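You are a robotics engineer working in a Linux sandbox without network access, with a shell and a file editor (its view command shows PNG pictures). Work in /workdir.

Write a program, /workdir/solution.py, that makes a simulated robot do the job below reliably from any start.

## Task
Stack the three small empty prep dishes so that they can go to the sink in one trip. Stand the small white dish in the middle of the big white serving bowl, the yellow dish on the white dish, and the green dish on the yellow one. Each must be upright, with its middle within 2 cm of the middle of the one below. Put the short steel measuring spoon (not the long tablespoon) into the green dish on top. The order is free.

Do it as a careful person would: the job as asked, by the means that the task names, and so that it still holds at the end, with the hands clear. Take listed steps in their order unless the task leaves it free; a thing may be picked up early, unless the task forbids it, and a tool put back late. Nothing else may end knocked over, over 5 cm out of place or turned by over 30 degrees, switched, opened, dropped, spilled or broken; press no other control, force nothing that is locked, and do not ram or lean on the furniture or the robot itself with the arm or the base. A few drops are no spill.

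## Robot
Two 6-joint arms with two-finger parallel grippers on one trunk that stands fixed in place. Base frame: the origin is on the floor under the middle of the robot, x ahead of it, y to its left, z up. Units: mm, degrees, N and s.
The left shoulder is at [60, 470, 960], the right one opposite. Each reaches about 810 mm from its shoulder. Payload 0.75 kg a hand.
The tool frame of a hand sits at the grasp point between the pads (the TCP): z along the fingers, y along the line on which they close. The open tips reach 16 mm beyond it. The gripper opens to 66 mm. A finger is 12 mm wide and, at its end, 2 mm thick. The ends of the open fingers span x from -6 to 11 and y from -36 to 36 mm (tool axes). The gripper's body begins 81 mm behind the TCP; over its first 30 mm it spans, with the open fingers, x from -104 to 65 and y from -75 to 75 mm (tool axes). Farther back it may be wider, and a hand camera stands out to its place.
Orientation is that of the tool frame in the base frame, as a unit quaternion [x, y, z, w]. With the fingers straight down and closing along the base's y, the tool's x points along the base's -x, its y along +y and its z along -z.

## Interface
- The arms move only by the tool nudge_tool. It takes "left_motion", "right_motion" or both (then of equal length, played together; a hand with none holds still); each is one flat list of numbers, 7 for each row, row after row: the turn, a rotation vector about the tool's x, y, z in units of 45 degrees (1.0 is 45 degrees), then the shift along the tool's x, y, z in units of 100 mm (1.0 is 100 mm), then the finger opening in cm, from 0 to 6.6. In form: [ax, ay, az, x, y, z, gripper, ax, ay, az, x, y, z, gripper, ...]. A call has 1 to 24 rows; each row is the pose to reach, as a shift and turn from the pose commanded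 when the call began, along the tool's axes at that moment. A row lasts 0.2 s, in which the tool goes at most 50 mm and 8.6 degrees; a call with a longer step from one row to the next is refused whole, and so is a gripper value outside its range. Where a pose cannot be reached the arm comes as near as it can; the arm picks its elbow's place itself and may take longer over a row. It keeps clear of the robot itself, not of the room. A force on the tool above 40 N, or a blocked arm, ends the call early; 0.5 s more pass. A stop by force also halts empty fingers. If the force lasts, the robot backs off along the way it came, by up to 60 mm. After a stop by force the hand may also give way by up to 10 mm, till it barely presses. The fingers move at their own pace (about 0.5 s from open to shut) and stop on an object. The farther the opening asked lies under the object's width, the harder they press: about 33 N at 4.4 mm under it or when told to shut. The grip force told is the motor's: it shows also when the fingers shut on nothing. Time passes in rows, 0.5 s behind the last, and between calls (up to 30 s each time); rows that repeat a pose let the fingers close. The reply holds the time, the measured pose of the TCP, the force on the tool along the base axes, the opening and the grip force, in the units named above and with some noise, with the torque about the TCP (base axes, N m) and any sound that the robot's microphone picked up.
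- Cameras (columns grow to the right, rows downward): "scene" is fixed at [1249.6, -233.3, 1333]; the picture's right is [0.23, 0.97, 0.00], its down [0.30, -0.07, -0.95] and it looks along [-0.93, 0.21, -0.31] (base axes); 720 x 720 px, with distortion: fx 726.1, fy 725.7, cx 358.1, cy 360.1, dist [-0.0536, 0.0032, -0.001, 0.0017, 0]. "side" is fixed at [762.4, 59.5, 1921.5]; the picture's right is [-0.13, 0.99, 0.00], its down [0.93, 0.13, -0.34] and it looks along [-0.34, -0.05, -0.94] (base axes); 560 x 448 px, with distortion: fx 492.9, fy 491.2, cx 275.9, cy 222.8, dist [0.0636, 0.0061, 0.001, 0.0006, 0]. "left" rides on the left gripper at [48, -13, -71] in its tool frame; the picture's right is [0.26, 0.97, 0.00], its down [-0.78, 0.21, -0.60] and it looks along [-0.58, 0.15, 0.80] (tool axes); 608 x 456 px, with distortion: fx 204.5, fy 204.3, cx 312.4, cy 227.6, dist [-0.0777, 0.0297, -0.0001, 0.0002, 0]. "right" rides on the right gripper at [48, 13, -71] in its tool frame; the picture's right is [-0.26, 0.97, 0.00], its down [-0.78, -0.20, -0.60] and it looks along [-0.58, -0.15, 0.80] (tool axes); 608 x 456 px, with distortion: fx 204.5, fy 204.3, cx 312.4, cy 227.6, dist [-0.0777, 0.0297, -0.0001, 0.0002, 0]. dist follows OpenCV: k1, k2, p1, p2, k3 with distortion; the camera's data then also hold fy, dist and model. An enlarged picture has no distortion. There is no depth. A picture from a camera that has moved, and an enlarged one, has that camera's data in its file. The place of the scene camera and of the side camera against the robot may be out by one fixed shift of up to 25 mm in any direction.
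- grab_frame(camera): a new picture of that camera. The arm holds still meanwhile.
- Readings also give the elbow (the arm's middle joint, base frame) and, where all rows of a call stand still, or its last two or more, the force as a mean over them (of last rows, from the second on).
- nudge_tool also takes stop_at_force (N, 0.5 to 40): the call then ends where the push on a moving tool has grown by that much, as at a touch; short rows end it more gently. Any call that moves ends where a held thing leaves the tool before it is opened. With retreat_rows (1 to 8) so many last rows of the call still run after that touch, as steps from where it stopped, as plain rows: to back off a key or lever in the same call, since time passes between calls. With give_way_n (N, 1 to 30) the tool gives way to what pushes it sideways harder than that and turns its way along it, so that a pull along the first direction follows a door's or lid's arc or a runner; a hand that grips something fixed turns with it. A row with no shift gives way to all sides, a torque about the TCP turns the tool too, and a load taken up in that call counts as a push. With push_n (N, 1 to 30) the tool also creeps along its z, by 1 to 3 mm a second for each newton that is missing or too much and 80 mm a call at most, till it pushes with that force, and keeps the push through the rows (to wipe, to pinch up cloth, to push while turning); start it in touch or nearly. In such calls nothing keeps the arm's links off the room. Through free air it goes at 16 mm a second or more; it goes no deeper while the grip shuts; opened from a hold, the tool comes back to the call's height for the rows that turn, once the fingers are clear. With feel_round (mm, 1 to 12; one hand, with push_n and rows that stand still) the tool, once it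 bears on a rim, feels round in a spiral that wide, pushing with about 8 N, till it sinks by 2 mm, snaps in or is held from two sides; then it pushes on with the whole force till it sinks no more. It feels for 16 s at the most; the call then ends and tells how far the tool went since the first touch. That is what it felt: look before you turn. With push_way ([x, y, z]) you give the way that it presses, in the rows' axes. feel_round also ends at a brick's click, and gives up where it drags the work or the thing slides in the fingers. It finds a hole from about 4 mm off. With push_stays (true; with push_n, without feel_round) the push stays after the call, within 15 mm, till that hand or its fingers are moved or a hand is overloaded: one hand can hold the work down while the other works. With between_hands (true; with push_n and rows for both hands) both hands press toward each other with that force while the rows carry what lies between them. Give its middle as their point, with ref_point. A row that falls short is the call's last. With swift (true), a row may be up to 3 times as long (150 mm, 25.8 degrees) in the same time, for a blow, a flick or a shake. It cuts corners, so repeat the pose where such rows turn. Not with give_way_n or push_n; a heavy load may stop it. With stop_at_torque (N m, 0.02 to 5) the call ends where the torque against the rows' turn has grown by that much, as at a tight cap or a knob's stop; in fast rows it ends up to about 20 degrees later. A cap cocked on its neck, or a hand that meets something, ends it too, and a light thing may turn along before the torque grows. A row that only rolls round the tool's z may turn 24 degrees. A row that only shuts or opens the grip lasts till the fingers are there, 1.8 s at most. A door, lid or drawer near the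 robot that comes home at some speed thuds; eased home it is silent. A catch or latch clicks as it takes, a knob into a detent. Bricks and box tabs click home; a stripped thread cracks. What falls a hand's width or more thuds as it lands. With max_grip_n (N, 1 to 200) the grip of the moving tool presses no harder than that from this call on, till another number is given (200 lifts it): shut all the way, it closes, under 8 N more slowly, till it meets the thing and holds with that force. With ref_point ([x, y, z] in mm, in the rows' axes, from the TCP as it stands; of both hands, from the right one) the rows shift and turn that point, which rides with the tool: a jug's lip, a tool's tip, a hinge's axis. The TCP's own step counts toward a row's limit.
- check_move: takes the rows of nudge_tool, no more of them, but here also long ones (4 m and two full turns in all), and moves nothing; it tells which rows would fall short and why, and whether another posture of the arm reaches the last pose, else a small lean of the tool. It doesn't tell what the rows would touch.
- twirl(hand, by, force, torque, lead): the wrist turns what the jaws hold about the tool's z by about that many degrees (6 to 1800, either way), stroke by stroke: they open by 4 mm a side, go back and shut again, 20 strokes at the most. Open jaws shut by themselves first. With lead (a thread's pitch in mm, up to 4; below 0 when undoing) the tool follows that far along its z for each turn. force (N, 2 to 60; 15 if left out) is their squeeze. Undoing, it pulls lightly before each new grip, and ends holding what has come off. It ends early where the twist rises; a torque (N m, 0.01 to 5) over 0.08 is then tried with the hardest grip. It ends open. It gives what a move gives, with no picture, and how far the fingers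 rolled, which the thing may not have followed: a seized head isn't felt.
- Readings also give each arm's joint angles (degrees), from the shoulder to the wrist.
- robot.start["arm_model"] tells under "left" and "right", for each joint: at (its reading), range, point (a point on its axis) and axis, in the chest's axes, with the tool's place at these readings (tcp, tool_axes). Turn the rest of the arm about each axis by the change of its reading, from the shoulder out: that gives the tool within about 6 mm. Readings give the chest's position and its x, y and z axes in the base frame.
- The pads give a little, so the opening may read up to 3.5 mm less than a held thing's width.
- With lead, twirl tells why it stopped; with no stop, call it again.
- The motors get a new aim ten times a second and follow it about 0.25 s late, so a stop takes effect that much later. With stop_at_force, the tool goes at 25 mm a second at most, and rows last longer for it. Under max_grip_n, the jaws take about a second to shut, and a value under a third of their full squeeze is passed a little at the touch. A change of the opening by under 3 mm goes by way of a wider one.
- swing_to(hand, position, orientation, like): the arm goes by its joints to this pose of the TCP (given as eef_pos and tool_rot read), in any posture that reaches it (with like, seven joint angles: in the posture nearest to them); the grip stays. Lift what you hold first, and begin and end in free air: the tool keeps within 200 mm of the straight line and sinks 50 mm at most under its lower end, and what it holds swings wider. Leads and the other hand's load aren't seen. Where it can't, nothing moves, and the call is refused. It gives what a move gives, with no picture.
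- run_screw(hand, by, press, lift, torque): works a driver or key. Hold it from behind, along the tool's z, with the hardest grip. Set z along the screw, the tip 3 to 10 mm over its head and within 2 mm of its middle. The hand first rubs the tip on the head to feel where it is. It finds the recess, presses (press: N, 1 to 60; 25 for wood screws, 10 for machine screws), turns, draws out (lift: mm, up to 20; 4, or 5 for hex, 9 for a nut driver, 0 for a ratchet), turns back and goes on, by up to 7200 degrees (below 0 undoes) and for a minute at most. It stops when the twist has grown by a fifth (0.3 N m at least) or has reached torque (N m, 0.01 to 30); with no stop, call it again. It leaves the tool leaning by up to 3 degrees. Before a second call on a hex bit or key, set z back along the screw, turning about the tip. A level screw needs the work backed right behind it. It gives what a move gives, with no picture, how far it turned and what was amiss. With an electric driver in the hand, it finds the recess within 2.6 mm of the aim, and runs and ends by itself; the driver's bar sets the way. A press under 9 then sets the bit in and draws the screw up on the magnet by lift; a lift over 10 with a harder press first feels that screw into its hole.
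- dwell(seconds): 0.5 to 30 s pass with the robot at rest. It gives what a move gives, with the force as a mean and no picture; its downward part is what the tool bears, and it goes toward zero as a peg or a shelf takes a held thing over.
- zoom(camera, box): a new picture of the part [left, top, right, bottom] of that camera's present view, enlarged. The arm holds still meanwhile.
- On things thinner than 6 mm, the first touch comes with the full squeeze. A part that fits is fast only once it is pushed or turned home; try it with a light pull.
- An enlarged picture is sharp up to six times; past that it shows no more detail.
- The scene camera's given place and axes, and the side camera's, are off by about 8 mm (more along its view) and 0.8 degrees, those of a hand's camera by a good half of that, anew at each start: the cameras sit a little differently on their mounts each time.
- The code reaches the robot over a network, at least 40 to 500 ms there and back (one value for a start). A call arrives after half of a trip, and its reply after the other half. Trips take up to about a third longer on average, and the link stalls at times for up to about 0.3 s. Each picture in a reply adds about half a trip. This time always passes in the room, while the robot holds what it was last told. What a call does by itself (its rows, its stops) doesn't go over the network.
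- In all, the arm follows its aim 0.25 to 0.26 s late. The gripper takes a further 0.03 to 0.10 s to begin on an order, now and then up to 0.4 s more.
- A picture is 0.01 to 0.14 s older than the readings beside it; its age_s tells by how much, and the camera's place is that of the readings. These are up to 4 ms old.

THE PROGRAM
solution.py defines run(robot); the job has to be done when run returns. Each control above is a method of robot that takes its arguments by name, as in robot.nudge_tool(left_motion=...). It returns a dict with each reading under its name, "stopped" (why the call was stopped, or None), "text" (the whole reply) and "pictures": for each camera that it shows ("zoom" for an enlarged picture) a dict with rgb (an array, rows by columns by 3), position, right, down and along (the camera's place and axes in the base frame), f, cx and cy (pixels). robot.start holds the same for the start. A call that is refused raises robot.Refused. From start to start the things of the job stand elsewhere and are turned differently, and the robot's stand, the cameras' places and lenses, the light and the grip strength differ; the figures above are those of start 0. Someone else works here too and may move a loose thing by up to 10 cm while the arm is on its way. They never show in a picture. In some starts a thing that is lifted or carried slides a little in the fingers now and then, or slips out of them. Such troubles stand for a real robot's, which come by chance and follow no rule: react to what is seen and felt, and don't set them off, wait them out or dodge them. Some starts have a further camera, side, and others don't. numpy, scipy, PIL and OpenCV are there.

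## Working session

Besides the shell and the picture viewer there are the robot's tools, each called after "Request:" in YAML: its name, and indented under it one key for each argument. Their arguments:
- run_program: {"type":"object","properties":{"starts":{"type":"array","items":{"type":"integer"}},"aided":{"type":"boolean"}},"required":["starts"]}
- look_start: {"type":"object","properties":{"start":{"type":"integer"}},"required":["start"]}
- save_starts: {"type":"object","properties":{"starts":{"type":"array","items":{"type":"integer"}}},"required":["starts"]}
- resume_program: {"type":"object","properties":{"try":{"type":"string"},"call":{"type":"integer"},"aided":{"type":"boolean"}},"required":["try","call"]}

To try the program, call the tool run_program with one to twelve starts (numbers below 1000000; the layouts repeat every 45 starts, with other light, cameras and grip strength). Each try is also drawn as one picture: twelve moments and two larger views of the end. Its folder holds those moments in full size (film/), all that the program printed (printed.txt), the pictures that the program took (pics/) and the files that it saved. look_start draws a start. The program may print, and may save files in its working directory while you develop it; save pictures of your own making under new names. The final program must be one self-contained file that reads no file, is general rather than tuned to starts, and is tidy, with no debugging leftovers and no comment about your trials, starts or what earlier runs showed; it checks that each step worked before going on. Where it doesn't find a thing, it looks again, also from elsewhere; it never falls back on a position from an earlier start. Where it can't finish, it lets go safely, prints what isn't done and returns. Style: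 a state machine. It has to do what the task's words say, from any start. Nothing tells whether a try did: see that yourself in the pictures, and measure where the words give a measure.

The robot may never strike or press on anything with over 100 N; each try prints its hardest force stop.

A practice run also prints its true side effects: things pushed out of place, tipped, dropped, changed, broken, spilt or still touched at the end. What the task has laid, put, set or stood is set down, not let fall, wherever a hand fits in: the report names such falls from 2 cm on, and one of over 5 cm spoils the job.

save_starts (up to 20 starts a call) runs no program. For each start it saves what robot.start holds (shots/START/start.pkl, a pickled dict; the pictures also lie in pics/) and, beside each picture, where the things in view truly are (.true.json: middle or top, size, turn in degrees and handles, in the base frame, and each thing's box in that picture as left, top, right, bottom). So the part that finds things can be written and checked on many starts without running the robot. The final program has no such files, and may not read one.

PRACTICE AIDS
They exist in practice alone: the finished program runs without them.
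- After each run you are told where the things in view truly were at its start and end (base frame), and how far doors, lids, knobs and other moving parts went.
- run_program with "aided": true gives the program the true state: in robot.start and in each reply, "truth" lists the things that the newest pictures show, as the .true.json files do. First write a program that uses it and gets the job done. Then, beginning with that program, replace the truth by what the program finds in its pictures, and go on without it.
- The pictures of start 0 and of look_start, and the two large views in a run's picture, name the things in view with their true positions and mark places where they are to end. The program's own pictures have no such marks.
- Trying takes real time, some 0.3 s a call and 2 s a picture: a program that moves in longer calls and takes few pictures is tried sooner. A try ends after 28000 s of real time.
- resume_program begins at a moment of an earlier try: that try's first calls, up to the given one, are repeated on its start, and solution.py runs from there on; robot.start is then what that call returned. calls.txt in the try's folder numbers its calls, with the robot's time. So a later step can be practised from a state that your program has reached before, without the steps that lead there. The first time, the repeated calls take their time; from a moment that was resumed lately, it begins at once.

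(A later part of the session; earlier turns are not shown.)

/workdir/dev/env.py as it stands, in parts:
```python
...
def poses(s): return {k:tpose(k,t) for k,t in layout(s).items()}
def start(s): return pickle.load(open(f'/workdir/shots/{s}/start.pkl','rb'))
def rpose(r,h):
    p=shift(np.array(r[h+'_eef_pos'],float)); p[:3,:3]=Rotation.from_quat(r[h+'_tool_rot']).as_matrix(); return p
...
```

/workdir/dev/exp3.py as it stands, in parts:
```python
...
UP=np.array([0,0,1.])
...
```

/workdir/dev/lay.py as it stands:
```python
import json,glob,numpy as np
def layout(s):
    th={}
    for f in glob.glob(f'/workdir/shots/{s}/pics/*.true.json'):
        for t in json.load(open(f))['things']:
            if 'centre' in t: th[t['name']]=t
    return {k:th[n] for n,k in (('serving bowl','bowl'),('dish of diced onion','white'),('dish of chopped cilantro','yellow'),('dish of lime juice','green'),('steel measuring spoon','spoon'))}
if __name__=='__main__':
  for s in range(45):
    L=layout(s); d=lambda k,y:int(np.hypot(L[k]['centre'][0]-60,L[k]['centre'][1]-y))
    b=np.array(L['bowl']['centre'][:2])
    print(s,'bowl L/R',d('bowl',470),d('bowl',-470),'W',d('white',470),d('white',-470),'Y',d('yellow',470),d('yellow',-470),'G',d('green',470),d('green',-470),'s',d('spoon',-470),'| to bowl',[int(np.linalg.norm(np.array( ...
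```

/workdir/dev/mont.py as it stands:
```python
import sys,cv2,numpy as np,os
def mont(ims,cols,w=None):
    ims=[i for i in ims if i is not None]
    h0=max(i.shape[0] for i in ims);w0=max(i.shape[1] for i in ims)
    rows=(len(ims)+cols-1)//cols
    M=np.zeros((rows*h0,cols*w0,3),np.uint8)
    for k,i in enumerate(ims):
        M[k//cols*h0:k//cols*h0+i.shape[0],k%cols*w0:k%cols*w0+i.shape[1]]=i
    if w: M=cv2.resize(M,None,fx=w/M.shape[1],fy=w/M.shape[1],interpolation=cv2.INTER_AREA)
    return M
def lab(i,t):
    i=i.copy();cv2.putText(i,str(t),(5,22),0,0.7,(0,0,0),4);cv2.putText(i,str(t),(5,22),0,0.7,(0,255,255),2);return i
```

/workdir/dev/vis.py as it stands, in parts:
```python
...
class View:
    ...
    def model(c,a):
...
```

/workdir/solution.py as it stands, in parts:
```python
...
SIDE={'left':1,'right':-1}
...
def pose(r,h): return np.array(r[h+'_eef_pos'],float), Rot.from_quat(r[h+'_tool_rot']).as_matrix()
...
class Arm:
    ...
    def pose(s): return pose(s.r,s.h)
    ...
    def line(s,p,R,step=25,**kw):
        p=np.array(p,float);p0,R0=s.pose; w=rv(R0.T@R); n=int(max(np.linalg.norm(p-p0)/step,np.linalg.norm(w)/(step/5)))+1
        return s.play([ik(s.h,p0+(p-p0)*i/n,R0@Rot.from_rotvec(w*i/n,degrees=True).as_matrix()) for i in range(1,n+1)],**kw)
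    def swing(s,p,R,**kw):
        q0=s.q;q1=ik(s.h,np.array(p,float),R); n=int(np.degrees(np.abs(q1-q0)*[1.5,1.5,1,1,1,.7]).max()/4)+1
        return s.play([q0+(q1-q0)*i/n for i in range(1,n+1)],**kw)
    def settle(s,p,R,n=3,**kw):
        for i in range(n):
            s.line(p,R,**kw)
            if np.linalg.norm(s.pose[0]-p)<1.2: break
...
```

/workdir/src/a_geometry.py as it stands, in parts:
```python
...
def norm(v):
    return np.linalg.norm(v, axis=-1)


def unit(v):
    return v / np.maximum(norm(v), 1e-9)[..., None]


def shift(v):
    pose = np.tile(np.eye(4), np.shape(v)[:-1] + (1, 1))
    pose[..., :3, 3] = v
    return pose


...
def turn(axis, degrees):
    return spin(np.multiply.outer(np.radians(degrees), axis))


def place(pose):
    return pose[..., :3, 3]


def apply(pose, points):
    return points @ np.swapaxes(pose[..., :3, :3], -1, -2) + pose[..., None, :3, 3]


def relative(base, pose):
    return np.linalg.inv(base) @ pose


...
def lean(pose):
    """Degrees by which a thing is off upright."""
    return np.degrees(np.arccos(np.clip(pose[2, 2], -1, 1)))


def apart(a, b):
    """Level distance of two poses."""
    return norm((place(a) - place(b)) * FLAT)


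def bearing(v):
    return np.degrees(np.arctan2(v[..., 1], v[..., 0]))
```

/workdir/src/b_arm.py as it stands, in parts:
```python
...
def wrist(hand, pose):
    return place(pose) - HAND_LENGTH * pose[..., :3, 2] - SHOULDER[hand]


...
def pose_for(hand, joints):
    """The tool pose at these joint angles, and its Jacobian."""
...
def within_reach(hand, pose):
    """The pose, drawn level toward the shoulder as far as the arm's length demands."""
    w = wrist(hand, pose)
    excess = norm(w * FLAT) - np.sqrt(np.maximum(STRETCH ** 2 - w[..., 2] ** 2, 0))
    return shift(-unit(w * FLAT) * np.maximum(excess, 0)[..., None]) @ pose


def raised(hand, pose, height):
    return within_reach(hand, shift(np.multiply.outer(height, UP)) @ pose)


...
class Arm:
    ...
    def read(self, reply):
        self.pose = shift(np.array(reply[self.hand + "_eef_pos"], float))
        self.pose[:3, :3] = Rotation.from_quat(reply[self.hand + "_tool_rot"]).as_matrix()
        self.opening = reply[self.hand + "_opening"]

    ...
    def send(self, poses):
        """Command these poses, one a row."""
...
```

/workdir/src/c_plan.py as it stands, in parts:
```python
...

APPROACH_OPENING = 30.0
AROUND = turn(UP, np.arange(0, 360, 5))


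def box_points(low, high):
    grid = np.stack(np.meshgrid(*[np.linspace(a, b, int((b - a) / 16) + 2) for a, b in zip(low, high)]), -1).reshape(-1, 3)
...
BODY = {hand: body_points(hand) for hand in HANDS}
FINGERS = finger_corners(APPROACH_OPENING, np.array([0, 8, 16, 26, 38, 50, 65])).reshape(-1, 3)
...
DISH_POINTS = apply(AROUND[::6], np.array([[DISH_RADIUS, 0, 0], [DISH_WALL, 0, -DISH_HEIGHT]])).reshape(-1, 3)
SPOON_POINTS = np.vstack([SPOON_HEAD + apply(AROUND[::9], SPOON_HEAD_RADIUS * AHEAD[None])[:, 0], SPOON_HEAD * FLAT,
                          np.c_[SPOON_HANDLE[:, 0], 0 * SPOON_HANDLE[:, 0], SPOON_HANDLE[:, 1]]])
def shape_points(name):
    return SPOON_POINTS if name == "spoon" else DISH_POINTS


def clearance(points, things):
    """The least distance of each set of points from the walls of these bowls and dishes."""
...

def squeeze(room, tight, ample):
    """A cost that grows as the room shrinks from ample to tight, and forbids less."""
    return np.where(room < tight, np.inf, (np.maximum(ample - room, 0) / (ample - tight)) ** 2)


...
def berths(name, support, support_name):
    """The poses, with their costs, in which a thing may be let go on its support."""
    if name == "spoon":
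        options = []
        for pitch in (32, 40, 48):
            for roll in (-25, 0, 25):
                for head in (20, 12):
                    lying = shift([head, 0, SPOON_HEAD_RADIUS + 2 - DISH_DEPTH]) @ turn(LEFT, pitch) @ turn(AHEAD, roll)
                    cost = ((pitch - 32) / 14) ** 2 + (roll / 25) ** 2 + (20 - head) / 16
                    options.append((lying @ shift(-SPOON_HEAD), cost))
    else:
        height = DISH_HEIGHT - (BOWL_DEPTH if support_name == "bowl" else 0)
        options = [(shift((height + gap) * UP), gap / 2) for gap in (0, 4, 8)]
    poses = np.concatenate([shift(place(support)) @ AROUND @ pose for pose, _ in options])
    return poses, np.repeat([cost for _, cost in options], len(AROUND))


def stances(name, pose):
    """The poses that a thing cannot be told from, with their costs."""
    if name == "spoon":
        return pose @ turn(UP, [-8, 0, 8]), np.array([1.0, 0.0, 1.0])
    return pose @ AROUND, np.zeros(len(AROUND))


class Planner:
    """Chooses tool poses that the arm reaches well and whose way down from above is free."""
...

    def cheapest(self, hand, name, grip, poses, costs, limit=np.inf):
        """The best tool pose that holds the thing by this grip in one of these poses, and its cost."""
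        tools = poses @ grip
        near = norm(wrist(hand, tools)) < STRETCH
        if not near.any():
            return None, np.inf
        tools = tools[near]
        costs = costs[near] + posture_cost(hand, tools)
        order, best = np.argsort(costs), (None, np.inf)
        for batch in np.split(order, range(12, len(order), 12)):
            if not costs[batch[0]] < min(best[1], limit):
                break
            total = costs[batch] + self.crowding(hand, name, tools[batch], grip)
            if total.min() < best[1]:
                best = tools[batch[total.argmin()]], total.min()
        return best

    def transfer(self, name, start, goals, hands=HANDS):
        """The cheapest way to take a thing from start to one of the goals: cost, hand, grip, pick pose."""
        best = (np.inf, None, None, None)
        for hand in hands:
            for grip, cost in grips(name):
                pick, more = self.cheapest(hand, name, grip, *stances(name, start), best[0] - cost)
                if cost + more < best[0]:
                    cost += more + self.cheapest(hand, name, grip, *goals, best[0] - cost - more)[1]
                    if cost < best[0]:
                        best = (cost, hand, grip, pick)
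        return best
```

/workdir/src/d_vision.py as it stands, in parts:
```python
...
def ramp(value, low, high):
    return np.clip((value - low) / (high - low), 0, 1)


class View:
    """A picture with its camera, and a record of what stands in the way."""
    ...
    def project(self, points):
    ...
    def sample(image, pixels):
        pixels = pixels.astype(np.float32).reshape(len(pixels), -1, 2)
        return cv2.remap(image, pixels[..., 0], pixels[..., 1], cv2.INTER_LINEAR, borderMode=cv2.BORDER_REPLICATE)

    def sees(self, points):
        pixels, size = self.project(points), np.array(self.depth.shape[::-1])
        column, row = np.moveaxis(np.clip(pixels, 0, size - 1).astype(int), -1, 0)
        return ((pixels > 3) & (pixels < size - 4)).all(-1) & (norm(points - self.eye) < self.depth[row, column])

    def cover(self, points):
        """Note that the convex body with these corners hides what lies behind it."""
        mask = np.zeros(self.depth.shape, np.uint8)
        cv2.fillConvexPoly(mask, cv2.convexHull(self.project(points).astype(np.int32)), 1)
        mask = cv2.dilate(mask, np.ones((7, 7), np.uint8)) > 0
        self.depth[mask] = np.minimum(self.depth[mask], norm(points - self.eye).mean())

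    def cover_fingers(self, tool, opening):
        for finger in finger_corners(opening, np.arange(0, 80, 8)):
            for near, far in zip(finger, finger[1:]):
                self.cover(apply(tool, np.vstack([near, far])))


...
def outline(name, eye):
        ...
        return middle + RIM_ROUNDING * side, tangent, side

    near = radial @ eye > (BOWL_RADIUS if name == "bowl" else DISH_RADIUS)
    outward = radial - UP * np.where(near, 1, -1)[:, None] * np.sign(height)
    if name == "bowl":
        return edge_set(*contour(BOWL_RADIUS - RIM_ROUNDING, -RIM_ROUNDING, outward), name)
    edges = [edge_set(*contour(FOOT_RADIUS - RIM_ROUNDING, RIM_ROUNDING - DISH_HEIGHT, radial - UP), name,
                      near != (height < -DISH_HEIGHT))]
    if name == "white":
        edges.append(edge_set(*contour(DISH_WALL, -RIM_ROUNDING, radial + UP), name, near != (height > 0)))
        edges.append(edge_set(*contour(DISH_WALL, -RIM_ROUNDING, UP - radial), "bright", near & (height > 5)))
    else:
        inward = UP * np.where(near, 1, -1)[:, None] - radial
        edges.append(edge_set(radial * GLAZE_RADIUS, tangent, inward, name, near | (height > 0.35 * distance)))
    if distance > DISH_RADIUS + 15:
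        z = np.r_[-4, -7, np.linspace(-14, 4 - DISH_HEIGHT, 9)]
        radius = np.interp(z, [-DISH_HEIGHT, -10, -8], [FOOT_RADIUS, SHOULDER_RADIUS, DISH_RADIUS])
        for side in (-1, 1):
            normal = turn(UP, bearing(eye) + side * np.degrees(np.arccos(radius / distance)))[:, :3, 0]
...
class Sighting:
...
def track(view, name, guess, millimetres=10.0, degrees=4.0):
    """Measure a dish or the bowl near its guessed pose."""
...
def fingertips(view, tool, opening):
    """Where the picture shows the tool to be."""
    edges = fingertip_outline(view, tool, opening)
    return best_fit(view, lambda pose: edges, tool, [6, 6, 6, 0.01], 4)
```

```bash
cd /workdir; cat > /tmp/c.py <<'E'
exec(open('/workdir/dev/env.py').read())
import collections
np.set_printoptions(precision=2)
S=collections.defaultdict(list)
G=np.c_[np.mgrid[330:700:15,-400:400:15].reshape(2,-1).T]; G=np.c_[G,np.full(len(G),910.)]
for s in range(60):
    r=start(s); T=poses(s)
    for cam,pic in r['pictures'].items():
        v=View(pic)
        if cam in HANDS: v.cover_fingers(rpose(r,cam),66)
        def col(P):
            m=v.sees(P); return v.sample(v.rgb,v.project(P[m]))[:,0] if m.sum()>3 else None
        c=col(G)
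        if c is None: continue
        lg=np.log(c+3); ref=np.median(lg-lg.mean(1,keepdims=True),0); l0=np.median(lg.mean(1))
        f=lambda c:np.c_[(np.log(c+3)-ref)@[-1,0,1],(np.log(c+3)-ref)@[-1,1,0],np.log(c+3).mean(1)-l0]
        far=np.min([norm((G-place(p))*FLAT)-(240 if k=='bowl' else 130) for k,p in T.items()],0)>0
        cc=col(G[far]); t='hand' if cam in HANDS else cam
        S[t,'ref'].append(np.array([[ref[2]-ref[0],ref[1]-ref[0],l0]]))
        if cc is not None: S[t,'counter'].append(f(cc))
        if cam=='scene': continue
        for k in DISHES+('bowl',):
            F=track(v,k,T[k],15,3)
            if F.quality<.6: continue
            e=place(relative(F.pose,v.camera)); a=bearing(e)
            c=col(apply(F.pose,AROUND[::4,:3,0]*(25 if k!='bowl' else 90)))
            if c is not None: S[t,k+' in'].append(f(c))
            if k!='bowl' and norm(e*FLAT)>.4*e[2]+45:
                c=col(apply(F.pose,np.vstack([turn(UP,a+np.linspace(-35,35,5))[:,:3,0]*43+z*UP for z in(-15,-25,-35)])))
                if c is not None: S[t,k+' wall'].append(f(c))
for k in sorted(S):
    a=np.vstack(S[k]); print(k,len(S[k]),*[np.percentile(a[:,i],[2,15,50,85,98]) for i in range(3)])
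E
python /tmp/c.py
```

```text
('hand', 'bowl in') 98 [0.14 0.25 0.32 0.46 0.52] [0.02 0.06 0.08 0.12 0.13] [-1.23  0.05  0.22  0.38  0.52]
('hand', 'counter') 120 [-0.29 -0.14 -0.02  0.04  0.25] [-0.08 -0.03 -0.01  0.01  0.06] [-1.57 -0.41 -0.01  0.09  0.21]
('hand', 'green in') 43 [0.11 0.16 0.2  0.24 0.29] [0.02 0.04 0.05 0.06 0.08] [-0.98 -0.57 -0.35 -0.15  0.01]
('hand', 'green wall') 43 [-0.16 -0.06  0.05  0.15  0.23] [0.41 0.59 0.7  0.78 0.83] [-1.77 -1.59 -1.4  -1.22 -1.03]
('hand', 'ref') 120 [-0.73 -0.67 -0.55 -0.45 -0.35] [-0.21 -0.18 -0.15 -0.11 -0.06] [4.59 4.74 4.86 5.01 5.14]
('hand', 'white in') 51 [-0.02  0.31  0.44  0.48  0.51] [-0.01  0.08  0.11  0.12  0.13] [-1.74 -0.24 -0.09  0.04  0.17]
('hand', 'white wall') 67 [0.06 0.13 0.23 0.33 0.39] [-0.01  0.02  0.05  0.07  0.09] [-0.51 -0.28 -0.12  0.04  0.21]
('hand', 'yellow in') 58 [0.13 0.2  0.31 0.38 0.42] [0.02 0.04 0.06 0.09 0.1 ] [-0.54 -0.33 -0.12  0.04  0.2 ]
('hand', 'yellow wall') 59 [-2.63 -2.39 -2.12 -1.83 -1.36] [-0.18 -0.17 -0.14 -0.12 -0.1 ] [-1.34 -1.2  -1.03 -0.84 -0.67]
('scene', 'counter') 60 [-0.28 -0.11  0.02  0.14  0.37] [-0.08 -0.03  0.    0.03  0.1 ] [-1.89 -0.26  0.08  0.21  0.33]
('scene', 'ref') 60 [-0.74 -0.68 -0.59 -0.52 -0.44] [-0.22 -0.19 -0.16 -0.13 -0.1 ] [4.53 4.61 4.76 4.88 4.98]
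('side', 'bowl in') 60 [0.27 0.31 0.35 0.39 0.47] [0.07 0.08 0.09 0.1  0.12] [0.03 0.14 0.27 0.37 0.44]
('side', 'counter') 60 [-0.22 -0.14 -0.01  0.07  0.16] [-0.13 -0.04 -0.    0.02  0.04] [-1.77 -0.29  0.01  0.13  0.21]
('side', 'green in') 50 [0.18 0.23 0.28 0.33 0.4 ] [0.04 0.05 0.07 0.08 0.1 ] [-0.62 -0.42 -0.13  0.07  0.18]
('side', 'green wall') 8 [-0.25 -0.17 -0.07  0.05  0.09] [0.17 0.27 0.37 0.47 0.53] [-1.46 -1.34 -1.13 -0.96 -0.91]
('side', 'ref') 60 [-0.67 -0.61 -0.54 -0.48 -0.45] [-0.19 -0.18 -0.15 -0.12 -0.09] [4.72 4.78 4.86 4.95 5.06]
('side', 'white in') 60 [0.28 0.31 0.34 0.38 0.46] [0.06 0.08 0.09 0.1  0.12] [-0.91 -0.29 -0.16 -0.01  0.09]
('side', 'white wall') 19 [0.08 0.13 0.18 0.23 0.27] [0.01 0.02 0.03 0.05 0.07] [-1.03 -0.22 -0.11 -0.02  0.07]
('side', 'yellow in') 60 [0.18 0.23 0.27 0.31 0.39] [0.03 0.05 0.06 0.07 0.09] [-0.51 -0.28 -0.14 -0.01  0.11]
('side', 'yellow wall') 4 [-1.86 -1.6  -1.34 -0.9   0.33] [-0.18 -0.17 -0.14 -0.11  0.08] [-1.08 -0.91 -0.77 -0.54  0.23]
```

```bash
cd /workdir; df -h . | tail -1; du -sh runs/*; ls runs/007_start0 runs/007_start0/pics | head -30; head -8 runs/007_start0/calls.txt | cut -c1-200; cat runs/007_start0/pics/$(ls runs/007_start0/pics | grep json | sed -n 6p)
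```

```text
/dev/vda        252G  1.9G   80G   3% /
26M	runs/004_start0
28M	runs/005_start0
5.0M	runs/006_start0
113M	runs/007_start0
runs/007_start0:
calls.txt
film
film.png
log.pkl
out.txt
pics
printed.txt
solution.py

runs/007_start0/pics:
000_left.json
000_left.png
000_right.json
000_right.png
000_scene.json
000_scene.png
000_side.json
000_side.png
005_left.json
005_left.png
007_left.json
007_left.png
012_left.json
012_left.png
013_zoom.json
013_zoom.png
015_left.json
015_left.png
017_left.json
1 4.4 s nudge_tool
2 9.1 s nudge_tool
3 10.1 s nudge_tool
4 10.1 s grab_frame
5 11.7 s nudge_tool
6 11.8 s grab_frame
7 13.1 s nudge_tool
8 14.1 s nudge_tool
{"position": [239.9, 355.6, 1084.0], "right": [0.7128, 0.6976, -0.0724], "down": [0.4907, -0.4224, 0.762], "along": [0.501, -0.5787, -0.6435], "f": 204.5, "cx": 312.4, "cy": 227.6, "fy": 204.3, "dist": [-0.0777, 0.0297, -0.0001, 0.0002, 0], "model": "radial", "age_s": 0.034}
```

```bash
cd /workdir; cat > src/e_search.py <<'E'
# ------------------------------------------------------------------------------------------ search

WORK_AREA = (180, 900), (-640, 640)


def counter_grid(step, area=WORK_AREA):
    """Points on the counter, as rows along x and columns along y."""
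    (x0, x1), (y0, y1) = area
    return np.stack(np.broadcast_arrays(*np.ogrid[x0:x1:step, y0:y1:step], COUNTER), -1)


def counter_colour(view):
    """The counter's colour in this camera, free of its brightness."""
    points = counter_grid(12, ((330, 720), (-420, 420))).reshape(-1, 3)
    colours = view.sample(view.rgb, view.project(points[view.sees(points)]))[:, 0] + 3
    return np.median(colours / colours.mean(1, keepdims=True), 0)


def colour_maps(view):
    """How surely each pixel is white, yellow or green, judged against the counter's colour."""
    red, green, blue = np.moveaxis(np.log((view.rgb + 3) / view.counter), -1, 0)
    lit = ramp(view.rgb.mean(2) / np.percentile(view.rgb.mean(2), 85), 0.15, 0.3)
    maps = {"white": ramp(blue - red, 0.04, 0.16) * ramp(green - red, 0.32, 0.2) * lit,
            "yellow": ramp(red - blue, 0.5, 0.9), "green": ramp(green - red, 0.18, 0.35)}
    return {colour: share.astype(np.float32) for colour, share in maps.items()}


def ring(radius, z, degrees):
    return turn(UP, np.array(degrees, float))[:, :3, 0] * radius + z * UP


def colour_match(view, name, middles):
    """How well the colours fit an upright dish or bowl with the middle of its rim at each of these points."""
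    maps = colour_maps(view)
    facing = shift(middles) @ turn(UP, bearing(view.eye - middles))

    def share(colour, *rings):
        points = apply(facing, np.vstack(rings))
        seen = view.sees(points)
        values = view.sample(maps[colour], view.project(points))
        return np.where(seen.mean(1) > 0.35, (values * seen).sum(1) / np.maximum(seen.sum(1), 1), 0.5)

    far, near = range(90, 271, 30), range(-60, 61, 20)
    if name == "bowl":
        inside = share("white", ring(108, 0, range(0, 360, 15)), ring(75, 0, range(0, 360, 30)))
        return inside * (1 - share("white", ring(142, 0, far), ring(142, -BOWL_HEIGHT, near)))
    wall = share(name, *[ring(43, z, range(-50, 51, 25)) for z in (-8, -22, -36)])
    beyond = share(name, ring(57, 0, far), ring(57, -DISH_HEIGHT, near))
    return share("white", ring(30, 0, range(0, 360, 40))) * wall * (1 - beyond)


def search(view, name, level, slack=10.0, area=WORK_AREA):
    """Find a dish or the bowl anywhere in the picture, its rim near this level; None if it is not there."""
    middles = counter_grid(12 if name == "bowl" else 7, area).reshape(-1, 3) * FLAT + level * UP
    middles = middles[view.sees(middles)]
    if not len(middles):
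        return None
    match, found = colour_match(view, name, middles), []
    for _ in range(3):
        if match.max() < 0.35:
            break
        middle = middles[match.argmax()]
        match[norm(middles - middle) < 40] = 0
        seen = track(view, name, shift(middle), slack, 4)
        seen.score *= colour_match(view, name, place(seen.pose)[None])[0]
        if seen.score > 0.25 and abs(seen.pose[2, 3] - level) < 3 * slack and lean(seen.pose) < 12:
            found.append(seen)
    return max(found, key=lambda seen: seen.score, default=None)


def find_spoon(view, level, area=WORK_AREA):
    return None


class Clutter:
    def add(self, view):
        pass

    def under(self, points):
        return 0

    def free_spots(self, radius):
        return counter_grid(20, ((320, 600), (-250, 250))).reshape(-1, 3)


E
cat > src/f_job.py <<'E'
# --------------------------------------------------------------------------------------------- job

ORDER = DISHES + ("spoon",)
SUPPORT = dict(zip(ORDER, ("bowl",) + DISHES))
RESTING_LEVEL = {"bowl": COUNTER + BOWL_HEIGHT, "spoon": COUNTER, **dict.fromkeys(DISHES, COUNTER + DISH_HEIGHT)}
# Places of the left hand (mirrored for the right) that overlook the counter: position, bearing, tilt.
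LOOKOUTS = (([290, 290, 1250], -15, 15), ([380, 170, 1200], -35, 25), ([330, 430, 1250], 5, 20), ([250, 220, 1230], -40, 0))
GOOD_FIT = 0.45
HOVER = 40.0
MAX_PICKS, MAX_STEPS = 7, 160


class State(Enum):
    SURVEY = auto()
    INSPECT = auto()
    LOCATE = auto()
    PLAN = auto()
    PULL_BOWL = auto()
    APPROACH = auto()
    GRASP = auto()
    CARRY = auto()
    SET_DOWN = auto()
    RECOVER = auto()
    FINISH = auto()


def tool_pose(position, heading, tilt):
    return shift(np.array(position, float)) @ turn(UP, heading) @ turn(LEFT, 180 - tilt)


def around(pose, radius):
    return tuple((middle - radius, middle + radius) for middle in place(pose)[:2])


class Job:
    """The state machine. Each state is the method of its name and returns the next state."""

    def __init__(self, robot):
        self.robot = robot
        self.arms = {hand: Arm(robot, hand) for hand in HANDS}
        self.arm = self.arms["left"]
        self.mounts, self.tints = {}, {}  # per camera: how far it sits off, how it shows the counter
        self.things, self.clutter = {}, Clutter()
        self.planner = Planner(self.things, self.clutter)
        self.stack = {}  # the poses, in the bowl's frame, of what has been seen to be in its place
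        self.name = None  # the thing in work
        self.grip = None  # the tool's pose in that thing's frame
        self.stopover = None  # where it is to be set down on the way, if one grip cannot do it all
        self.berth = None  # the pose in which it is to be let go, in its support's frame
        self.holding = self.delivered = self.bowl_pulled = False
        self.picks = dict.fromkeys(ORDER, 0)

    def run(self):
        state = State.SURVEY
        for _ in range(MAX_STEPS):
            try:
                state = getattr(self, state.name.lower())()
            except (Stopped, self.robot.Refused) as trouble:
                print(f"{state.name}: {trouble}")
                state = State.RECOVER
            if state is State.FINISH:
                break
        self.finish()

    # ---- seeing

    def look(self, camera=None, box=None):
        """A new view; a hand's camera is set right by where it shows the fingertips."""
        camera = camera or self.arm.hand
        reply = self.robot.zoom(camera=camera, box=box) if box else self.robot.grab_frame(camera=camera)
        picture = reply["pictures"]["zoom" if box else camera]
        view = View(picture)
        if camera in HANDS:
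            arm = self.arms[camera]
            arm.read(reply)
            best = self.mounts.get(camera, Sighting(np.eye(4), 0, 0))
            if not box and arm.opening > WIDE_OPEN - 2 and best.quality < 0.9:
                tips = fingertips(view, arm.pose, arm.opening)
                if tips.quality > max(best.quality, 0.6):
                    best = self.mounts[camera] = Sighting(relative(tips.pose, arm.pose), tips.quality, tips.score)
            view = View(picture, arm.pose @ best.pose @ np.linalg.inv(arm.pose))
            view.cover_fingers(arm.pose, arm.opening)
        if camera not in self.tints:
            self.tints[camera] = counter_colour(view)
        view.counter = self.tints[camera]
        return view

    def find(self, view, name, slack=10.0, area=WORK_AREA):
        """Search a view for a thing on the counter and note its pose."""
        if name == "spoon":
            seen = find_spoon(view, COUNTER, area)
        else:
            seen = search(view, name, RESTING_LEVEL[name], slack, area)
        if seen:
            self.note(name, seen.pose)
        return seen

    def measure(self, view, name, millimetres=10.0, degrees=4.0):
        """Measure a thing afresh near where it is known to be."""
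        if name == "spoon":
            return self.find(view, name, area=around(self.things[name], 90))
        seen = track(view, name, self.things[name], millimetres, degrees)
        if seen.quality < GOOD_FIT:
            return None
        self.note(name, seen.pose)
        return seen

    def note(self, name, pose):
        self.things[name] = pose
        if name == "bowl":
            self.things.update({stacked: pose @ local for stacked, local in self.stack.items()})

    def seek(self, name):
        """Look for a thing from one place after another."""
        for lookout in LOOKOUTS:
            for hand in sorted(HANDS, key=lambda hand: hand != self.arm.hand):
                self.use(hand)
                self.go_to_lookout(lookout)
                if self.find(self.look(), name):
                    return True
            for camera in sorted(set(self.robot.start["pictures"]) - set(HANDS), reverse=True):
                if self.find(self.look(camera), name, slack=20):
                    return True
        print(f"The {name} is not to be seen.")
        return False

    # ---- moving

    def headroom(self, tool):
        """How far the tool must rise from this pose to pass over everything, with what it holds."""
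        points = [BODY[self.arm.hand], FINGERS]
        if self.holding:
            points.append(apply(np.linalg.inv(self.grip), shape_points(self.name)))
        tops = [pose[2, 3] + 35 * (name == "spoon") for name, pose in self.things.items() if name != self.name or not self.holding]
        return max(tops + [COUNTER + BOWL_HEIGHT]) + 20 - apply(tool, np.vstack(points))[:, 2].min()

    def above(self, tool, at_least=0.0):
        return raised(self.arm.hand, tool, max(self.headroom(tool), at_least))

    def rise(self):
        height = self.headroom(self.arm.pose)
        if height > 3:
            self.arm.line(*raised(self.arm.hand, self.arm.pose, np.linspace(0, height + 3, 5)[1:]))

    def travel(self, goal, jaws=None):
        self.rise()
        self.arm.jaws = self.arm.jaws if jaws is None else jaws
        self.arm.swing(goal)

    def go_to_lookout(self, lookout=LOOKOUTS[0]):
        (x, y, z), heading, tilt = lookout
        side = SIDE[self.arm.hand]
        self.travel(within_reach(self.arm.hand, tool_pose([x, y * side, z], heading * side, tilt)), WIDE_OPEN)

    def go_to_vantage(self, pose, height, aside=0.0):
        """Point the open fingers at a thing from so high above it, as steeply as the arm can."""
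        hand = self.arm.hand
        for tilt in range(15, 61, 3):
            tool = tool_pose(place(pose), bearing(place(pose) - SHOULDER[hand]) + aside, tilt)
            tool = tool @ shift(-UP * height / np.cos(np.radians(tilt)))
            if norm(wrist(hand, tool)) < STRETCH - 25:
                break
        self.travel(self.above(tool), WIDE_OPEN)

    def use(self, hand):
        """Work with this hand from now on; the other one waits at its lookout."""
        if hand != self.arm.hand:
            self.go_to_lookout()
            self.arm = self.arms[hand]

    def hand_for(self, pose):
        """The nearer hand, or the one at work if it is not much farther."""
        return min(HANDS, key=lambda hand: norm(place(pose) - SHOULDER[hand]) - 90 * (hand == self.arm.hand))

    def grips_something(self):
        return 1.8 < self.arm.opening < 16

    def let_go(self):
        self.arm.grip(APPROACH_OPENING if self.name != "spoon" else 20.0)
        self.holding = False
        self.arm.line(raised(self.arm.hand, self.arm.pose, 30.0), pace=10)
        self.rise()

    # ---- planning

    def goals(self):
        """The poses in which the thing in work may be let go next."""
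        if self.stopover is not None:
            return self.stopover @ AROUND, np.zeros(len(AROUND))
        return berths(self.name, self.things[SUPPORT[self.name]], SUPPORT[self.name])

    def plan_stopover(self, goals):
        """A free spot on the counter that one grip reaches and another goes on from."""
        name, best = self.name, (np.inf, None, None, None)
        spots = self.clutter.free_spots(85) * FLAT + RESTING_LEVEL[name] * UP
        others = [(pose, 230 if other == "bowl" else 150) for other, pose in self.things.items() if other != name]
        spots = spots[np.all([norm((spots - place(pose)) * FLAT) > room for pose, room in others], 0)]
        for _ in range(6):
            if not len(spots):
                break
            spot = spots[np.max([norm(spots - SHOULDER[hand]) for hand in HANDS], 0).argmin()]
            spots = spots[norm(spots - spot) > 60]
            for heading in range(0, 360, 60) if name == "spoon" else [0]:
                resting = shift(spot) @ turn(UP, heading)
                onward = self.planner.transfer(name, resting, goals)[0]
                if onward < best[0]:
                    cost, *plan = self.planner.transfer(name, self.things[name], stances(name, resting))
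                    if onward + cost < best[0]:
                        best, self.stopover = (onward + cost, *plan), resting
        return best

    # ---- states

    def survey(self):
        """Look over the counter with both hands and note what is where."""
        views = []
        for hand in HANDS:
            self.arm = self.arms[hand]
            self.go_to_lookout()
        for hand in HANDS:
            views.append(self.look(hand))
            self.clutter.add(views[-1])
        for name in ("bowl",) + ORDER:
            found = [seen for seen in (self.find(view, name) for view in views) if seen]
            if found:
                self.note(name, max(found, key=lambda seen: seen.score).pose)
        self.arm = self.arms["left"]
        return State.INSPECT

    def inspect(self):
        """Look into the bowl, check what was put there last, and choose what is next."""
        if "bowl" not in self.things and not self.seek("bowl"):
            return State.FINISH
        self.use(self.hand_for(self.things["bowl"]))
        for aside in (0, 25, -25):
            self.go_to_vantage(self.things["bowl"], 190, aside)
            view = self.look()
            if not (self.measure(view, "bowl", 15) or self.find(view, "bowl")):
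                del self.things["bowl"]
                return State.INSPECT
            if not self.delivered or self.check_delivery(view):
                break
        self.delivered = False
        self.name = next((name for name in ORDER if name not in self.stack), None)
        return State.LOCATE if self.name else State.FINISH

    def check_delivery(self, view):
        """Find the thing just let go over the stack; it counts as done if it stands as it should."""
        name, support = self.name, self.things[SUPPORT[self.name]]
        self.things[name] = support @ self.berth
        if name != "spoon":
            if not self.measure(view, name, 8, 5):
                return False
            off = relative(support @ shift(self.berth[2, 3] * UP), self.things[name])
            if norm(place(off) * FLAT) > 13 or abs(off[2, 3]) > 14 or lean(off) > 9:
                return True
        self.stack[name] = relative(self.things["bowl"], self.things[name])
        return True

    def locate(self):
        """Take a close look at the thing to be fetched."""
        name = self.name
        if name not in self.things and not self.seek(name):
            return State.FINISH
        self.use(self.hand_for(self.things[name]))
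        self.go_to_vantage(self.things[name], 170)
        view = self.look()
        self.clutter.add(view)
        if self.measure(view, name, 15) or self.find(view, name):
            return State.PLAN
        del self.things[name]
        return State.LOCATE

    def plan(self):
        """Choose hand and grip: straight to the stack, else by a stopover, else with the bowl drawn nearer."""
        self.stopover, goals = None, None
        goals = self.goals()
        _, hand, self.grip, pick = self.planner.transfer(self.name, self.things[self.name], goals)
        if hand is None:
            _, hand, self.grip, pick = self.plan_stopover(goals)
        if hand is None:
            if not self.stack and not self.bowl_pulled:
                return State.PULL_BOWL
            print(f"No way is free to bring the {self.name} to its place.")
            return State.FINISH
        self.use(hand)
        self.things[self.name] = pick @ np.linalg.inv(self.grip)
        return State.APPROACH

    def pull_bowl(self):
        """Pinch the bowl's rim and slide it a little toward the nearer arm."""
        self.bowl_pulled = True
        bowl = shift(place(self.things["bowl"]))
        self.use(min(HANDS, key=lambda hand: norm(place(bowl) - SHOULDER[hand])))
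        hand = self.arm.hand
        facing = bowl @ turn(UP, bearing(SHOULDER[hand] - place(bowl)) + np.arange(-40, 41, 10))
        others = {name: pose for name, pose in self.things.items() if name != "bowl"}
        room = clearance(apply(facing @ shift(BOWL_PULL * AHEAD), BOWL_POINTS), others)
        costs = 4 * squeeze(room, 4, 20) + (np.arange(-40, 41, 10) / 20) ** 2
        options = [(*self.planner.cheapest(hand, "bowl", grip, facing, costs), grip) for grip in BOWL_GRIPS]
        tool, _, grip = min(options, key=lambda option: option[1])
        if tool is None:
            return State.PLAN
        self.things["bowl"] = tool @ np.linalg.inv(grip)
        self.travel(self.above(tool, 60), 40.0)
        before = self.things["bowl"]
        if self.measure(self.look(), "bowl", 8, 2) and apart(before, self.things["bowl"]) < 20:
            tool = self.things["bowl"] @ grip
            self.arm.settle(raised(hand, tool, HOVER))
            self.arm.settle(tool)
            self.arm.grip(0.0)
            if self.grips_something():
                pull = shift(BOWL_PULL * self.things["bowl"][:3, 0] * FLAT)
                self.arm.line(pull @ self.arm.pose, pace=4, touching=True)
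                self.note("bowl", pull @ self.things["bowl"])
            self.let_go()
        else:
            self.bowl_pulled = False
        return State.INSPECT

    def approach(self):
        """Come down on the thing, measuring it anew on the way, till the fingers straddle it."""
        arm, name = self.arm, self.name
        planned = self.things[name]
        self.travel(self.above(planned @ self.grip), APPROACH_OPENING)
        for height in (HOVER + 35, HOVER, 0.0):
            arm.settle(raised(arm.hand, self.things[name] @ self.grip, height), 4.0 if height else 2.5)
            before = self.things[name]
            if height == 0 and name == "spoon":
                break
            if not self.measure(self.look(), name, 8) and height <= HOVER:
                return State.LOCATE
            if apart(planned, self.things[name]) > 25 or (height == 0 and apart(before, self.things[name]) > 9):
                return State.LOCATE
        return State.GRASP

    def grasp(self):
        """Shut the fingers and lift; the opening tells whether the thing came along."""
        self.picks[self.name] += 1
        if self.picks[self.name] > MAX_PICKS:
            print(f"The {self.name} cannot be held.")
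            return State.FINISH
        self.arm.grip(0.0)
        if not self.grips_something():
            self.let_go()
            return State.LOCATE
        self.holding = True
        self.arm.line(raised(self.arm.hand, self.arm.pose, 25.0), pace=7)
        return State.CARRY if self.feel_and_see(self.look()) else State.RECOVER

    def feel_and_see(self, view):
        """Check that the thing is still held, and measure how."""
        if not self.grips_something():
            return False
        if self.name != "spoon":
            seen = track(view, self.name, self.arm.pose @ np.linalg.inv(self.grip), 6, 6)
            if seen.quality > GOOD_FIT:
                self.grip = relative(seen.pose, self.arm.pose)
        self.things[self.name] = self.arm.pose @ np.linalg.inv(self.grip)
        view.cover(apply(self.things[self.name], shape_points(self.name)))
        return True

    def carry(self):
        """Bring the thing over its place, and see that the place is where it was."""
        tool, _ = self.planner.cheapest(self.arm.hand, self.name, self.grip, *self.goals(), strict=False)
        goal = tool @ np.linalg.inv(self.grip)
        if self.stopover is not None:
            self.berth = goal
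            self.travel(self.above(tool, HOVER))
            return State.SET_DOWN
        support = SUPPORT[self.name]
        self.berth = relative(self.things[support], goal)
        over = self.above(tool, 70)
        self.travel(shift(-60 * unit(wrist(self.arm.hand, over) * FLAT)) @ over)
        view, before = self.look(), self.things["bowl"]
        if not self.feel_and_see(view):
            return State.RECOVER
        if not (self.measure(view, "bowl", 10, 3) or self.find(view, "bowl")):
            print("bowl not seen")
        return State.CARRY if apart(before, self.things["bowl"]) > 20 else State.SET_DOWN

    def set_down(self):
        """Lower the thing onto its support, measuring both once more, and let go when it stands."""
        arm, name = self.arm, self.name
        support = SUPPORT[name] if self.stopover is None else None

        def goal():
            return (self.things[support] @ self.berth if support else self.berth) @ self.grip

        near = 45.0 if name == "spoon" else 22.0
        arm.line(self.above(goal(), near), raised(arm.hand, goal(), near), pace=12)
        view = self.look()
        if not self.feel_and_see(view):
            return State.RECOVER
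        if support:
            self.measure(view, support, 4, 2)
        arm.settle(raised(arm.hand, goal(), near - 8), pace=5)
        arm.line(raised(arm.hand, goal(), 6.0), pace=6)
        arm.line(shift(-3 * UP) @ goal(), pace=3, touching=True)
        self.things[name] = goal() @ np.linalg.inv(self.grip)
        self.let_go()
        self.delivered = support is not None
        return State.INSPECT if support else State.LOCATE

    def recover(self):
        """After a stop or a lost hold: go on with what is still held, else look for it again."""
        self.arm.send([self.arm.command] * 2)
        if self.holding and self.grips_something():
            return State.CARRY
        self.let_go()
        return State.INSPECT

    def finish(self):
        for hand in HANDS:
            self.arm = self.arms[hand]
            self.go_to_lookout()
        missing = [name for name in ORDER if name not in self.stack]
        print("Not in place: " + ", ".join(missing) if missing else "The dishes are stacked and the spoon is in the green one.")


def run(robot):
    Job(robot).run()
E
python - <<'E'
s=open('/workdir/src/c_plan.py').read()
s=s.replace('''    return SPOON_POINTS if name == "spoon" else DISH_POINTS''','''    return {"spoon": SPOON_POINTS, "bowl": BOWL_POINTS}.get(name, DISH_POINTS)''')
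s=s.replace('''SPOON_POINTS = np.vstack''','''BOWL_POINTS = apply(AROUND[::2], np.insert(BOWL_SECTION, 1, 0, 1)).reshape(-1, 3)
SPOON_POINTS = np.vstack''')
s=s.replace('''AROUND = turn(UP, np.arange(0, 360, 5))
''','''AROUND = turn(UP, np.arange(0, 360, 5))
BOWL_PULL = 38.0
BOWL_GRIPS = shift([119, 0, -18]) @ turn(LEFT, 195) @ turn(UP, [-90, 90]) @ shift(-FINGERTIP)
''')
s=s.replace('''def squeeze(room, tight, ample):
    """A cost that grows as the room shrinks from ample to tight, and forbids less."""
    return np.where(room < tight, np.inf, (np.maximum(ample - room, 0) / (ample - tight)) ** 2)''','''def squeeze(room, tight, ample):
    """A cost that grows as the room shrinks from ample to tight, and leaps if there is less."""
    return (np.maximum(ample - room, 0) / (ample - tight)) ** 2 + UNFIT * (room < tight) * (1 + (tight - room) / 10)''')
s=s.replace('APPROACH_OPENING = 30.0','APPROACH_OPENING = 30.0\nUNFIT = 100.0  # a plan that costs this much breaks a limit')
s=s.replace('poses, costs, limit=np.inf):','poses, costs, limit=UNFIT):')
s=s.replace('near = norm(wrist(hand, tools)) < STRETCH\n','near = norm(wrist(hand, tools)) < STRETCH + (0 if limit <= UNFIT else np.inf)\n')
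s=s.replace('''            if total.min() < best[1]:''','''            if total.min() < min(best[1], limit):''')
s=s.replace('best = (np.inf, None, None, None)','best = (UNFIT, None, None, None)')
s=s.replace('''    poses = np.concatenate([shift(place(support)) @ AROUND''','''    poses = np.concatenate([support @ AROUND''')
open('/workdir/src/c_plan.py','w').write(s)
s=open('/workdir/src/f_job.py').read()
s=s.replace('strict=False','limit=np.inf').replace('name, best = self.name, (np.inf, None, None, None)','name, best = self.name, (UNFIT, None, None, None)').replace('self.stopover, goals = None, None','self.stopover = None')
open('/workdir/src/f_job.py','w').write(s)
E
cat > dev/hook.py <<'E'


# ======== dev hook
import pickle, time, traceback
NAMES={'serving bowl':'bowl','dish of diced onion':'white','dish of chopped cilantro':'yellow','dish of lime juice':'green','steel measuring spoon':'spoon'}
np.set_printoptions(suppress=True,precision=1,linewidth=220)
class Spy:
    def __init__(s,robot):
        s.r=robot; s.start=robot.start; s.Refused=robot.Refused; s.log=[]; s.T={}; s.n=0; s.job=None; s.state=''; s.out=open('out.txt','w'); s.upd(robot.start); s.t=0
    def upd(s,r):
        for t in r.get('truth',[]):
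            if t['name'] in NAMES and 'centre' in t: s.T[NAMES[t['name']]]=t
    def tp(s,k):
        t=s.T[k]; return shift(np.array(t['centre'],float)+UP*{'bowl':50,'spoon':-9}.get(k,23))@turn(UP,t['yaw'] if k=='spoon' else 0)
    def say(s,*a): print(s.n,*a,file=s.out,flush=True)
    def __getattr__(s,name):
        def f(**kw):
            r=getattr(s.r,name)(**kw); s.n+=1; s.upd(r); j=s.job; s.t=r['time_s']
            s.log.append(dict(n=s.n,call=name,kw=kw,state=s.state,name=j.name,hand=j.arm.hand,holding=j.holding,grip=j.grip,things=dict(j.things),mounts={k:v.pose for k,v in j.mounts.items()},tints=dict(j.tints),T=dict(s.T),r={k:v for k,v in r.items() if k not in('pictures','truth')}))
            if r.get('stopped') or 'thud' in r['text']: s.say('  TEXT',r.get('stopped'),[l for l in r['text'].split('\n') if 'ound' in l or 'thud' in l])
            return r
        return f
def run(robot):
    global find_spoon
    spy=Spy(robot); job=spy.job=Job(spy); moves=[]
    if SPOON_TRUTH: find_spoon=lambda view,level,area=None: Sighting(spy.tp('spoon'),1,1)
    def wrap_state(st):
        f=getattr(job,st.name.lower())
        def g():
            spy.state=st.name; nx=f(); k=job.name; a=job.arm; x=''
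            if k in spy.T: x='%s tilt %s'%(spy.T[k]['centre'],spy.T[k]['tilt'])
            if st is State.PLAN and job.grip is not None: x+=' tilt %.0f tip %s stop %s'%(180-lean(job.grip),apply(job.grip,FINGERTIP[None])[0],None if job.stopover is None else place(job.stopover))
            spy.say('t%.0f'%spy.t,st.name,k,a.hand,'->',nx and nx.name,'open',a.opening,x); return nx
        setattr(job,st.name.lower(),g)
    for st in State: wrap_state(st)
    def wrap_see(nm):
        f=getattr(job,nm)
        def g(view,name,*a,**k):
            r=f(view,name,*a,**k)
            spy.say('   ',nm,name,'MISS' if not r else 'q%.2f s%.2f err %s tilt %s'%(r.quality,r.score,place(r.pose)-place(spy.tp(name)) if name in spy.T else place(r.pose),np.degrees(r.pose[:2,2]))); return r
        setattr(job,nm,g)
    wrap_see('find'); wrap_see('measure')
    fs=job.feel_and_see
    def g(view):
        r=fs(view); k=job.name; spy.say('    held',r,'open',job.arm.opening,'tip',apply(job.grip,FINGERTIP[None])[0],'tilt %.0f'%(180-lean(job.grip)),'err',place(job.things[k])-place(spy.tp(k)) if k in spy.T else '',np.degrees(job.things[k][:2,2]),spy.T.get(k,{}).get('tilt')); return r
    job.feel_and_see=g
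    for a in job.arms.values():
        def mk(a,f):
            def g(path,touching=False):
                p0=a.pose; f(path,touching); moves.append(dict(n=spy.n,h=a.hand,state=spy.state,touch=touching,p0=p0,want=pose_for(a.hand,path[-1])[0],pose=a.pose,cmd=a.command,model=a.model.copy(),path=np.array(path)))
            return g
        a.follow=mk(a,a.follow)
    try: job.run()
    except Exception: print(traceback.format_exc()[-900:])
    pickle.dump((spy.log,moves),open('log.pkl','wb'))
E
cat > dev/build.sh <<'E'
cd /workdir; cat src/[a-f]_*.py > solution.py
if [ "$1" = dev ]; then echo "SPOON_TRUTH=${2:-False}" >> solution.py; cat dev/hook.py >> solution.py; fi
python -c "import solution"
E
sh dev/build.sh dev True
cat > /tmp/s.py <<'E'
exec(open('/workdir/dev/env.py').read())
import collections
R=collections.defaultdict(list);t0=time.time()
for s in range(0,60,2):
    r=start(s); T=poses(s)
    for cam,pic in r['pictures'].items():
        v=View(pic)
        if cam in HANDS: v.cover_fingers(rpose(r,cam),66)
        v.counter=counter_colour(v)
        for k in ('bowl',)+DISHES:
            F=search(v,k,T[k][2,3],10 if cam in HANDS else 20); vis=v.sees(place(T[k])[None])[0]
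            e=apart(F.pose,T[k]) if F else -1
            R['hand' if cam in HANDS else cam,k].append((vis,e,F.score if F else 0))
            if e>70: print('FALSE',s,cam,k,e,F.score,place(F.pose))
for k in sorted(R):
    a=np.array(R[k]); ok=(a[:,1]>=0)&(a[:,1]<70); print(k,'vis',int(a[:,0].sum()),'found',ok.sum(),'err',np.percentile(a[ok,1],[50,90,100]),'score',np.percentile(a[ok,2]*100,[0,10,50]))
print(time.time()-t0)
E
python /tmp/s.py
```

```text
FALSE 2 left bowl 447.647721677916 0.3536329642727041 [ 887.4   71.3 1003.4]
FALSE 2 side white 518.3226988776219 0.7835947976028433 [ 664.  -145.5  934.5]
FALSE 4 scene bowl 491.2435109146132 0.44845443009304903 [ 885.   179.3 1005.7]
FALSE 4 side white 500.60714601792716 0.8404241625187305 [ 485.6 -167.6  944.1]
FALSE 8 scene bowl 512.583243941466 0.6439178915760568 [ 903.4 -113.5 1009.1]
FALSE 10 scene bowl 358.72128559863165 0.5273959272058636 [ 893.7  -43.5 1007. ]
FALSE 12 left bowl 476.0383120020507 0.4321168433497787 [ 889.2   56.7 1016.4]
FALSE 14 right bowl 487.76107923756473 0.5441038477157987 [ 890.2  158.7 1019.5]
FALSE 16 left bowl 511.4794126254435 0.28839094519073555 [ 891.8   63.9 1025.4]
FALSE 16 side white 585.6489104980375 0.8032507352362248 [ 578.1 -186.2  938.7]
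FALSE 18 side white 590.3606597054344 0.7793570997376836 [ 668.1 -179.5  941.3]
FALSE 20 left bowl 482.0098321029758 0.3536551538750035 [ 890.4  231.5 1014.8]
FALSE 24 scene bowl 512.7210386488413 0.6346758937633462 [892.3 -30.8 998.6]
FALSE 24 side white 435.56641235746247 0.6976416483229451 [ 593.2 -103.8  929.5]
FALSE 28 left bowl 380.6424731487813 0.36362920423606576 [ 888.9  -45.9 1007.9]
FALSE 34 right bowl 512.7320596019605 0.442553943607624 [ 892.   100.6 1023.1]
FALSE 36 right bowl 495.10488216032394 0.28196397272075746 [ 880.2  100.7 1023.8]
FALSE 36 left bowl 510.2084119637277 0.3509490440123679 [ 893.1  111.1 1020.9]
FALSE 38 side bowl 566.9691353524987 0.6738115269782369 [914.1 -17.8 995.4]
FALSE 38 side white 548.8855976021689 0.777551070528251 [ 501.5 -214.3  939. ]
FALSE 42 left bowl 475.6155355514373 0.35499906591905617 [ 877.5   45.4 1009.4]
FALSE 44 scene bowl 402.68536971884 0.5258378346782809 [ 874.7    1.8 1012.4]
FALSE 48 right bowl 488.5859697232727 0.28798354223218126 [ 888.2  -45.3 1016. ]
FALSE 48 side white 518.8652382883101 0.49405843261897653 [ 629.8 -180.   927.4]
FALSE 52 right bowl 88.65782891545555 0.37600157230518355 [ 679.6  -21.4 1001.5]
FALSE 56 side white 500.1895271557165 0.8120043605618268 [579.8  -3.6 930.9]
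FALSE 58 scene bowl 512.8480549612432 0.3030916427328178 [ 891.4  117.3 1007.3]
('hand', 'bowl') vis 18 found 26 err [17.  24.3 29.2] score [29.4 45.8 64.5]
('hand', 'green') vis 20 found 19 err [16.1 40.2 46.7] score [36.2 47.  56.2]
('hand', 'white') vis 21 found 23 err [18.1 29.1 47.3] score [32.2 43.3 80.2]
('hand', 'yellow') vis 28 found 27 err [18.6 29.2 49.1] score [53.8 63.3 74.9]
('scene', 'bowl') vis 30 found 18 err [14.2 29.6 37. ] score [36.9 44.  54.1]
('scene', 'green') vis 30 found 29 err [18.5 29.6 49.7] score [50.5 64.1 69.8]
('scene', 'white') vis 30 found 22 err [19.5 44.3 53.1] score [25.2 31.  44.4]
('scene', 'yellow') vis 30 found 30 err [18.  29.4 45.5] score [31.6 58.5 75.8]
('side', 'bowl') vis 30 found 29 err [11.9 22.6 26.6] score [43.4 56.  80.8]
('side', 'green') vis 30 found 10 err [10.3 16.1 28. ] score [27.6 28.9 32. ]
('side', 'white') vis 30 found 22 err [11.5 22.5 26.3] score [29.2 41.3 59.9]
('side', 'yellow') vis 30 found 7 err [11.9 22.2 28.6] score [35.5 36.2 50.2]
187.52669835090637
```

```bash
cd /workdir; python - <<'E'
s=open('/workdir/src/e_search.py').read()
s=s.replace('''ramp(blue - red, 0.04, 0.16) * ramp(green - red, 0.32, 0.2) * lit''','''ramp(blue - red, 0.04, 0.16) * ramp(blue - red, 0.8, 0.6) * ramp(green - red, 0.32, 0.2) * lit''')
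s=s.replace('''    return share("white", ring(30, 0, range(0, 360, 40))) * wall * (1 - beyond)''','''    if name == "white":
        wall *= 1 - np.minimum(2 * sum(share(other, ring(44, -3, range(-100, 101, 20))) for other in DISHES[1:]), 1)
    return share("white", ring(30, 0, range(0, 360, 40))) * wall * (1 - beyond)''')
s=s.replace("WORK_AREA = (180, 900)","WORK_AREA = (180, 830)")
open('/workdir/src/e_search.py','w').write(s)
s=open('/workdir/src/f_job.py').read()
s=s.replace('''            for camera in sorted(set(self.robot.start["pictures"]) - set(HANDS), reverse=True):
                if self.find(self.look(camera), name, slack=20):
                    return True
''','''            if self.find(self.look("scene"), name, slack=20):
                return True
''')
open('/workdir/src/f_job.py','w').write(s)
E
sh dev/build.sh dev True
```

```text
(no output)
```

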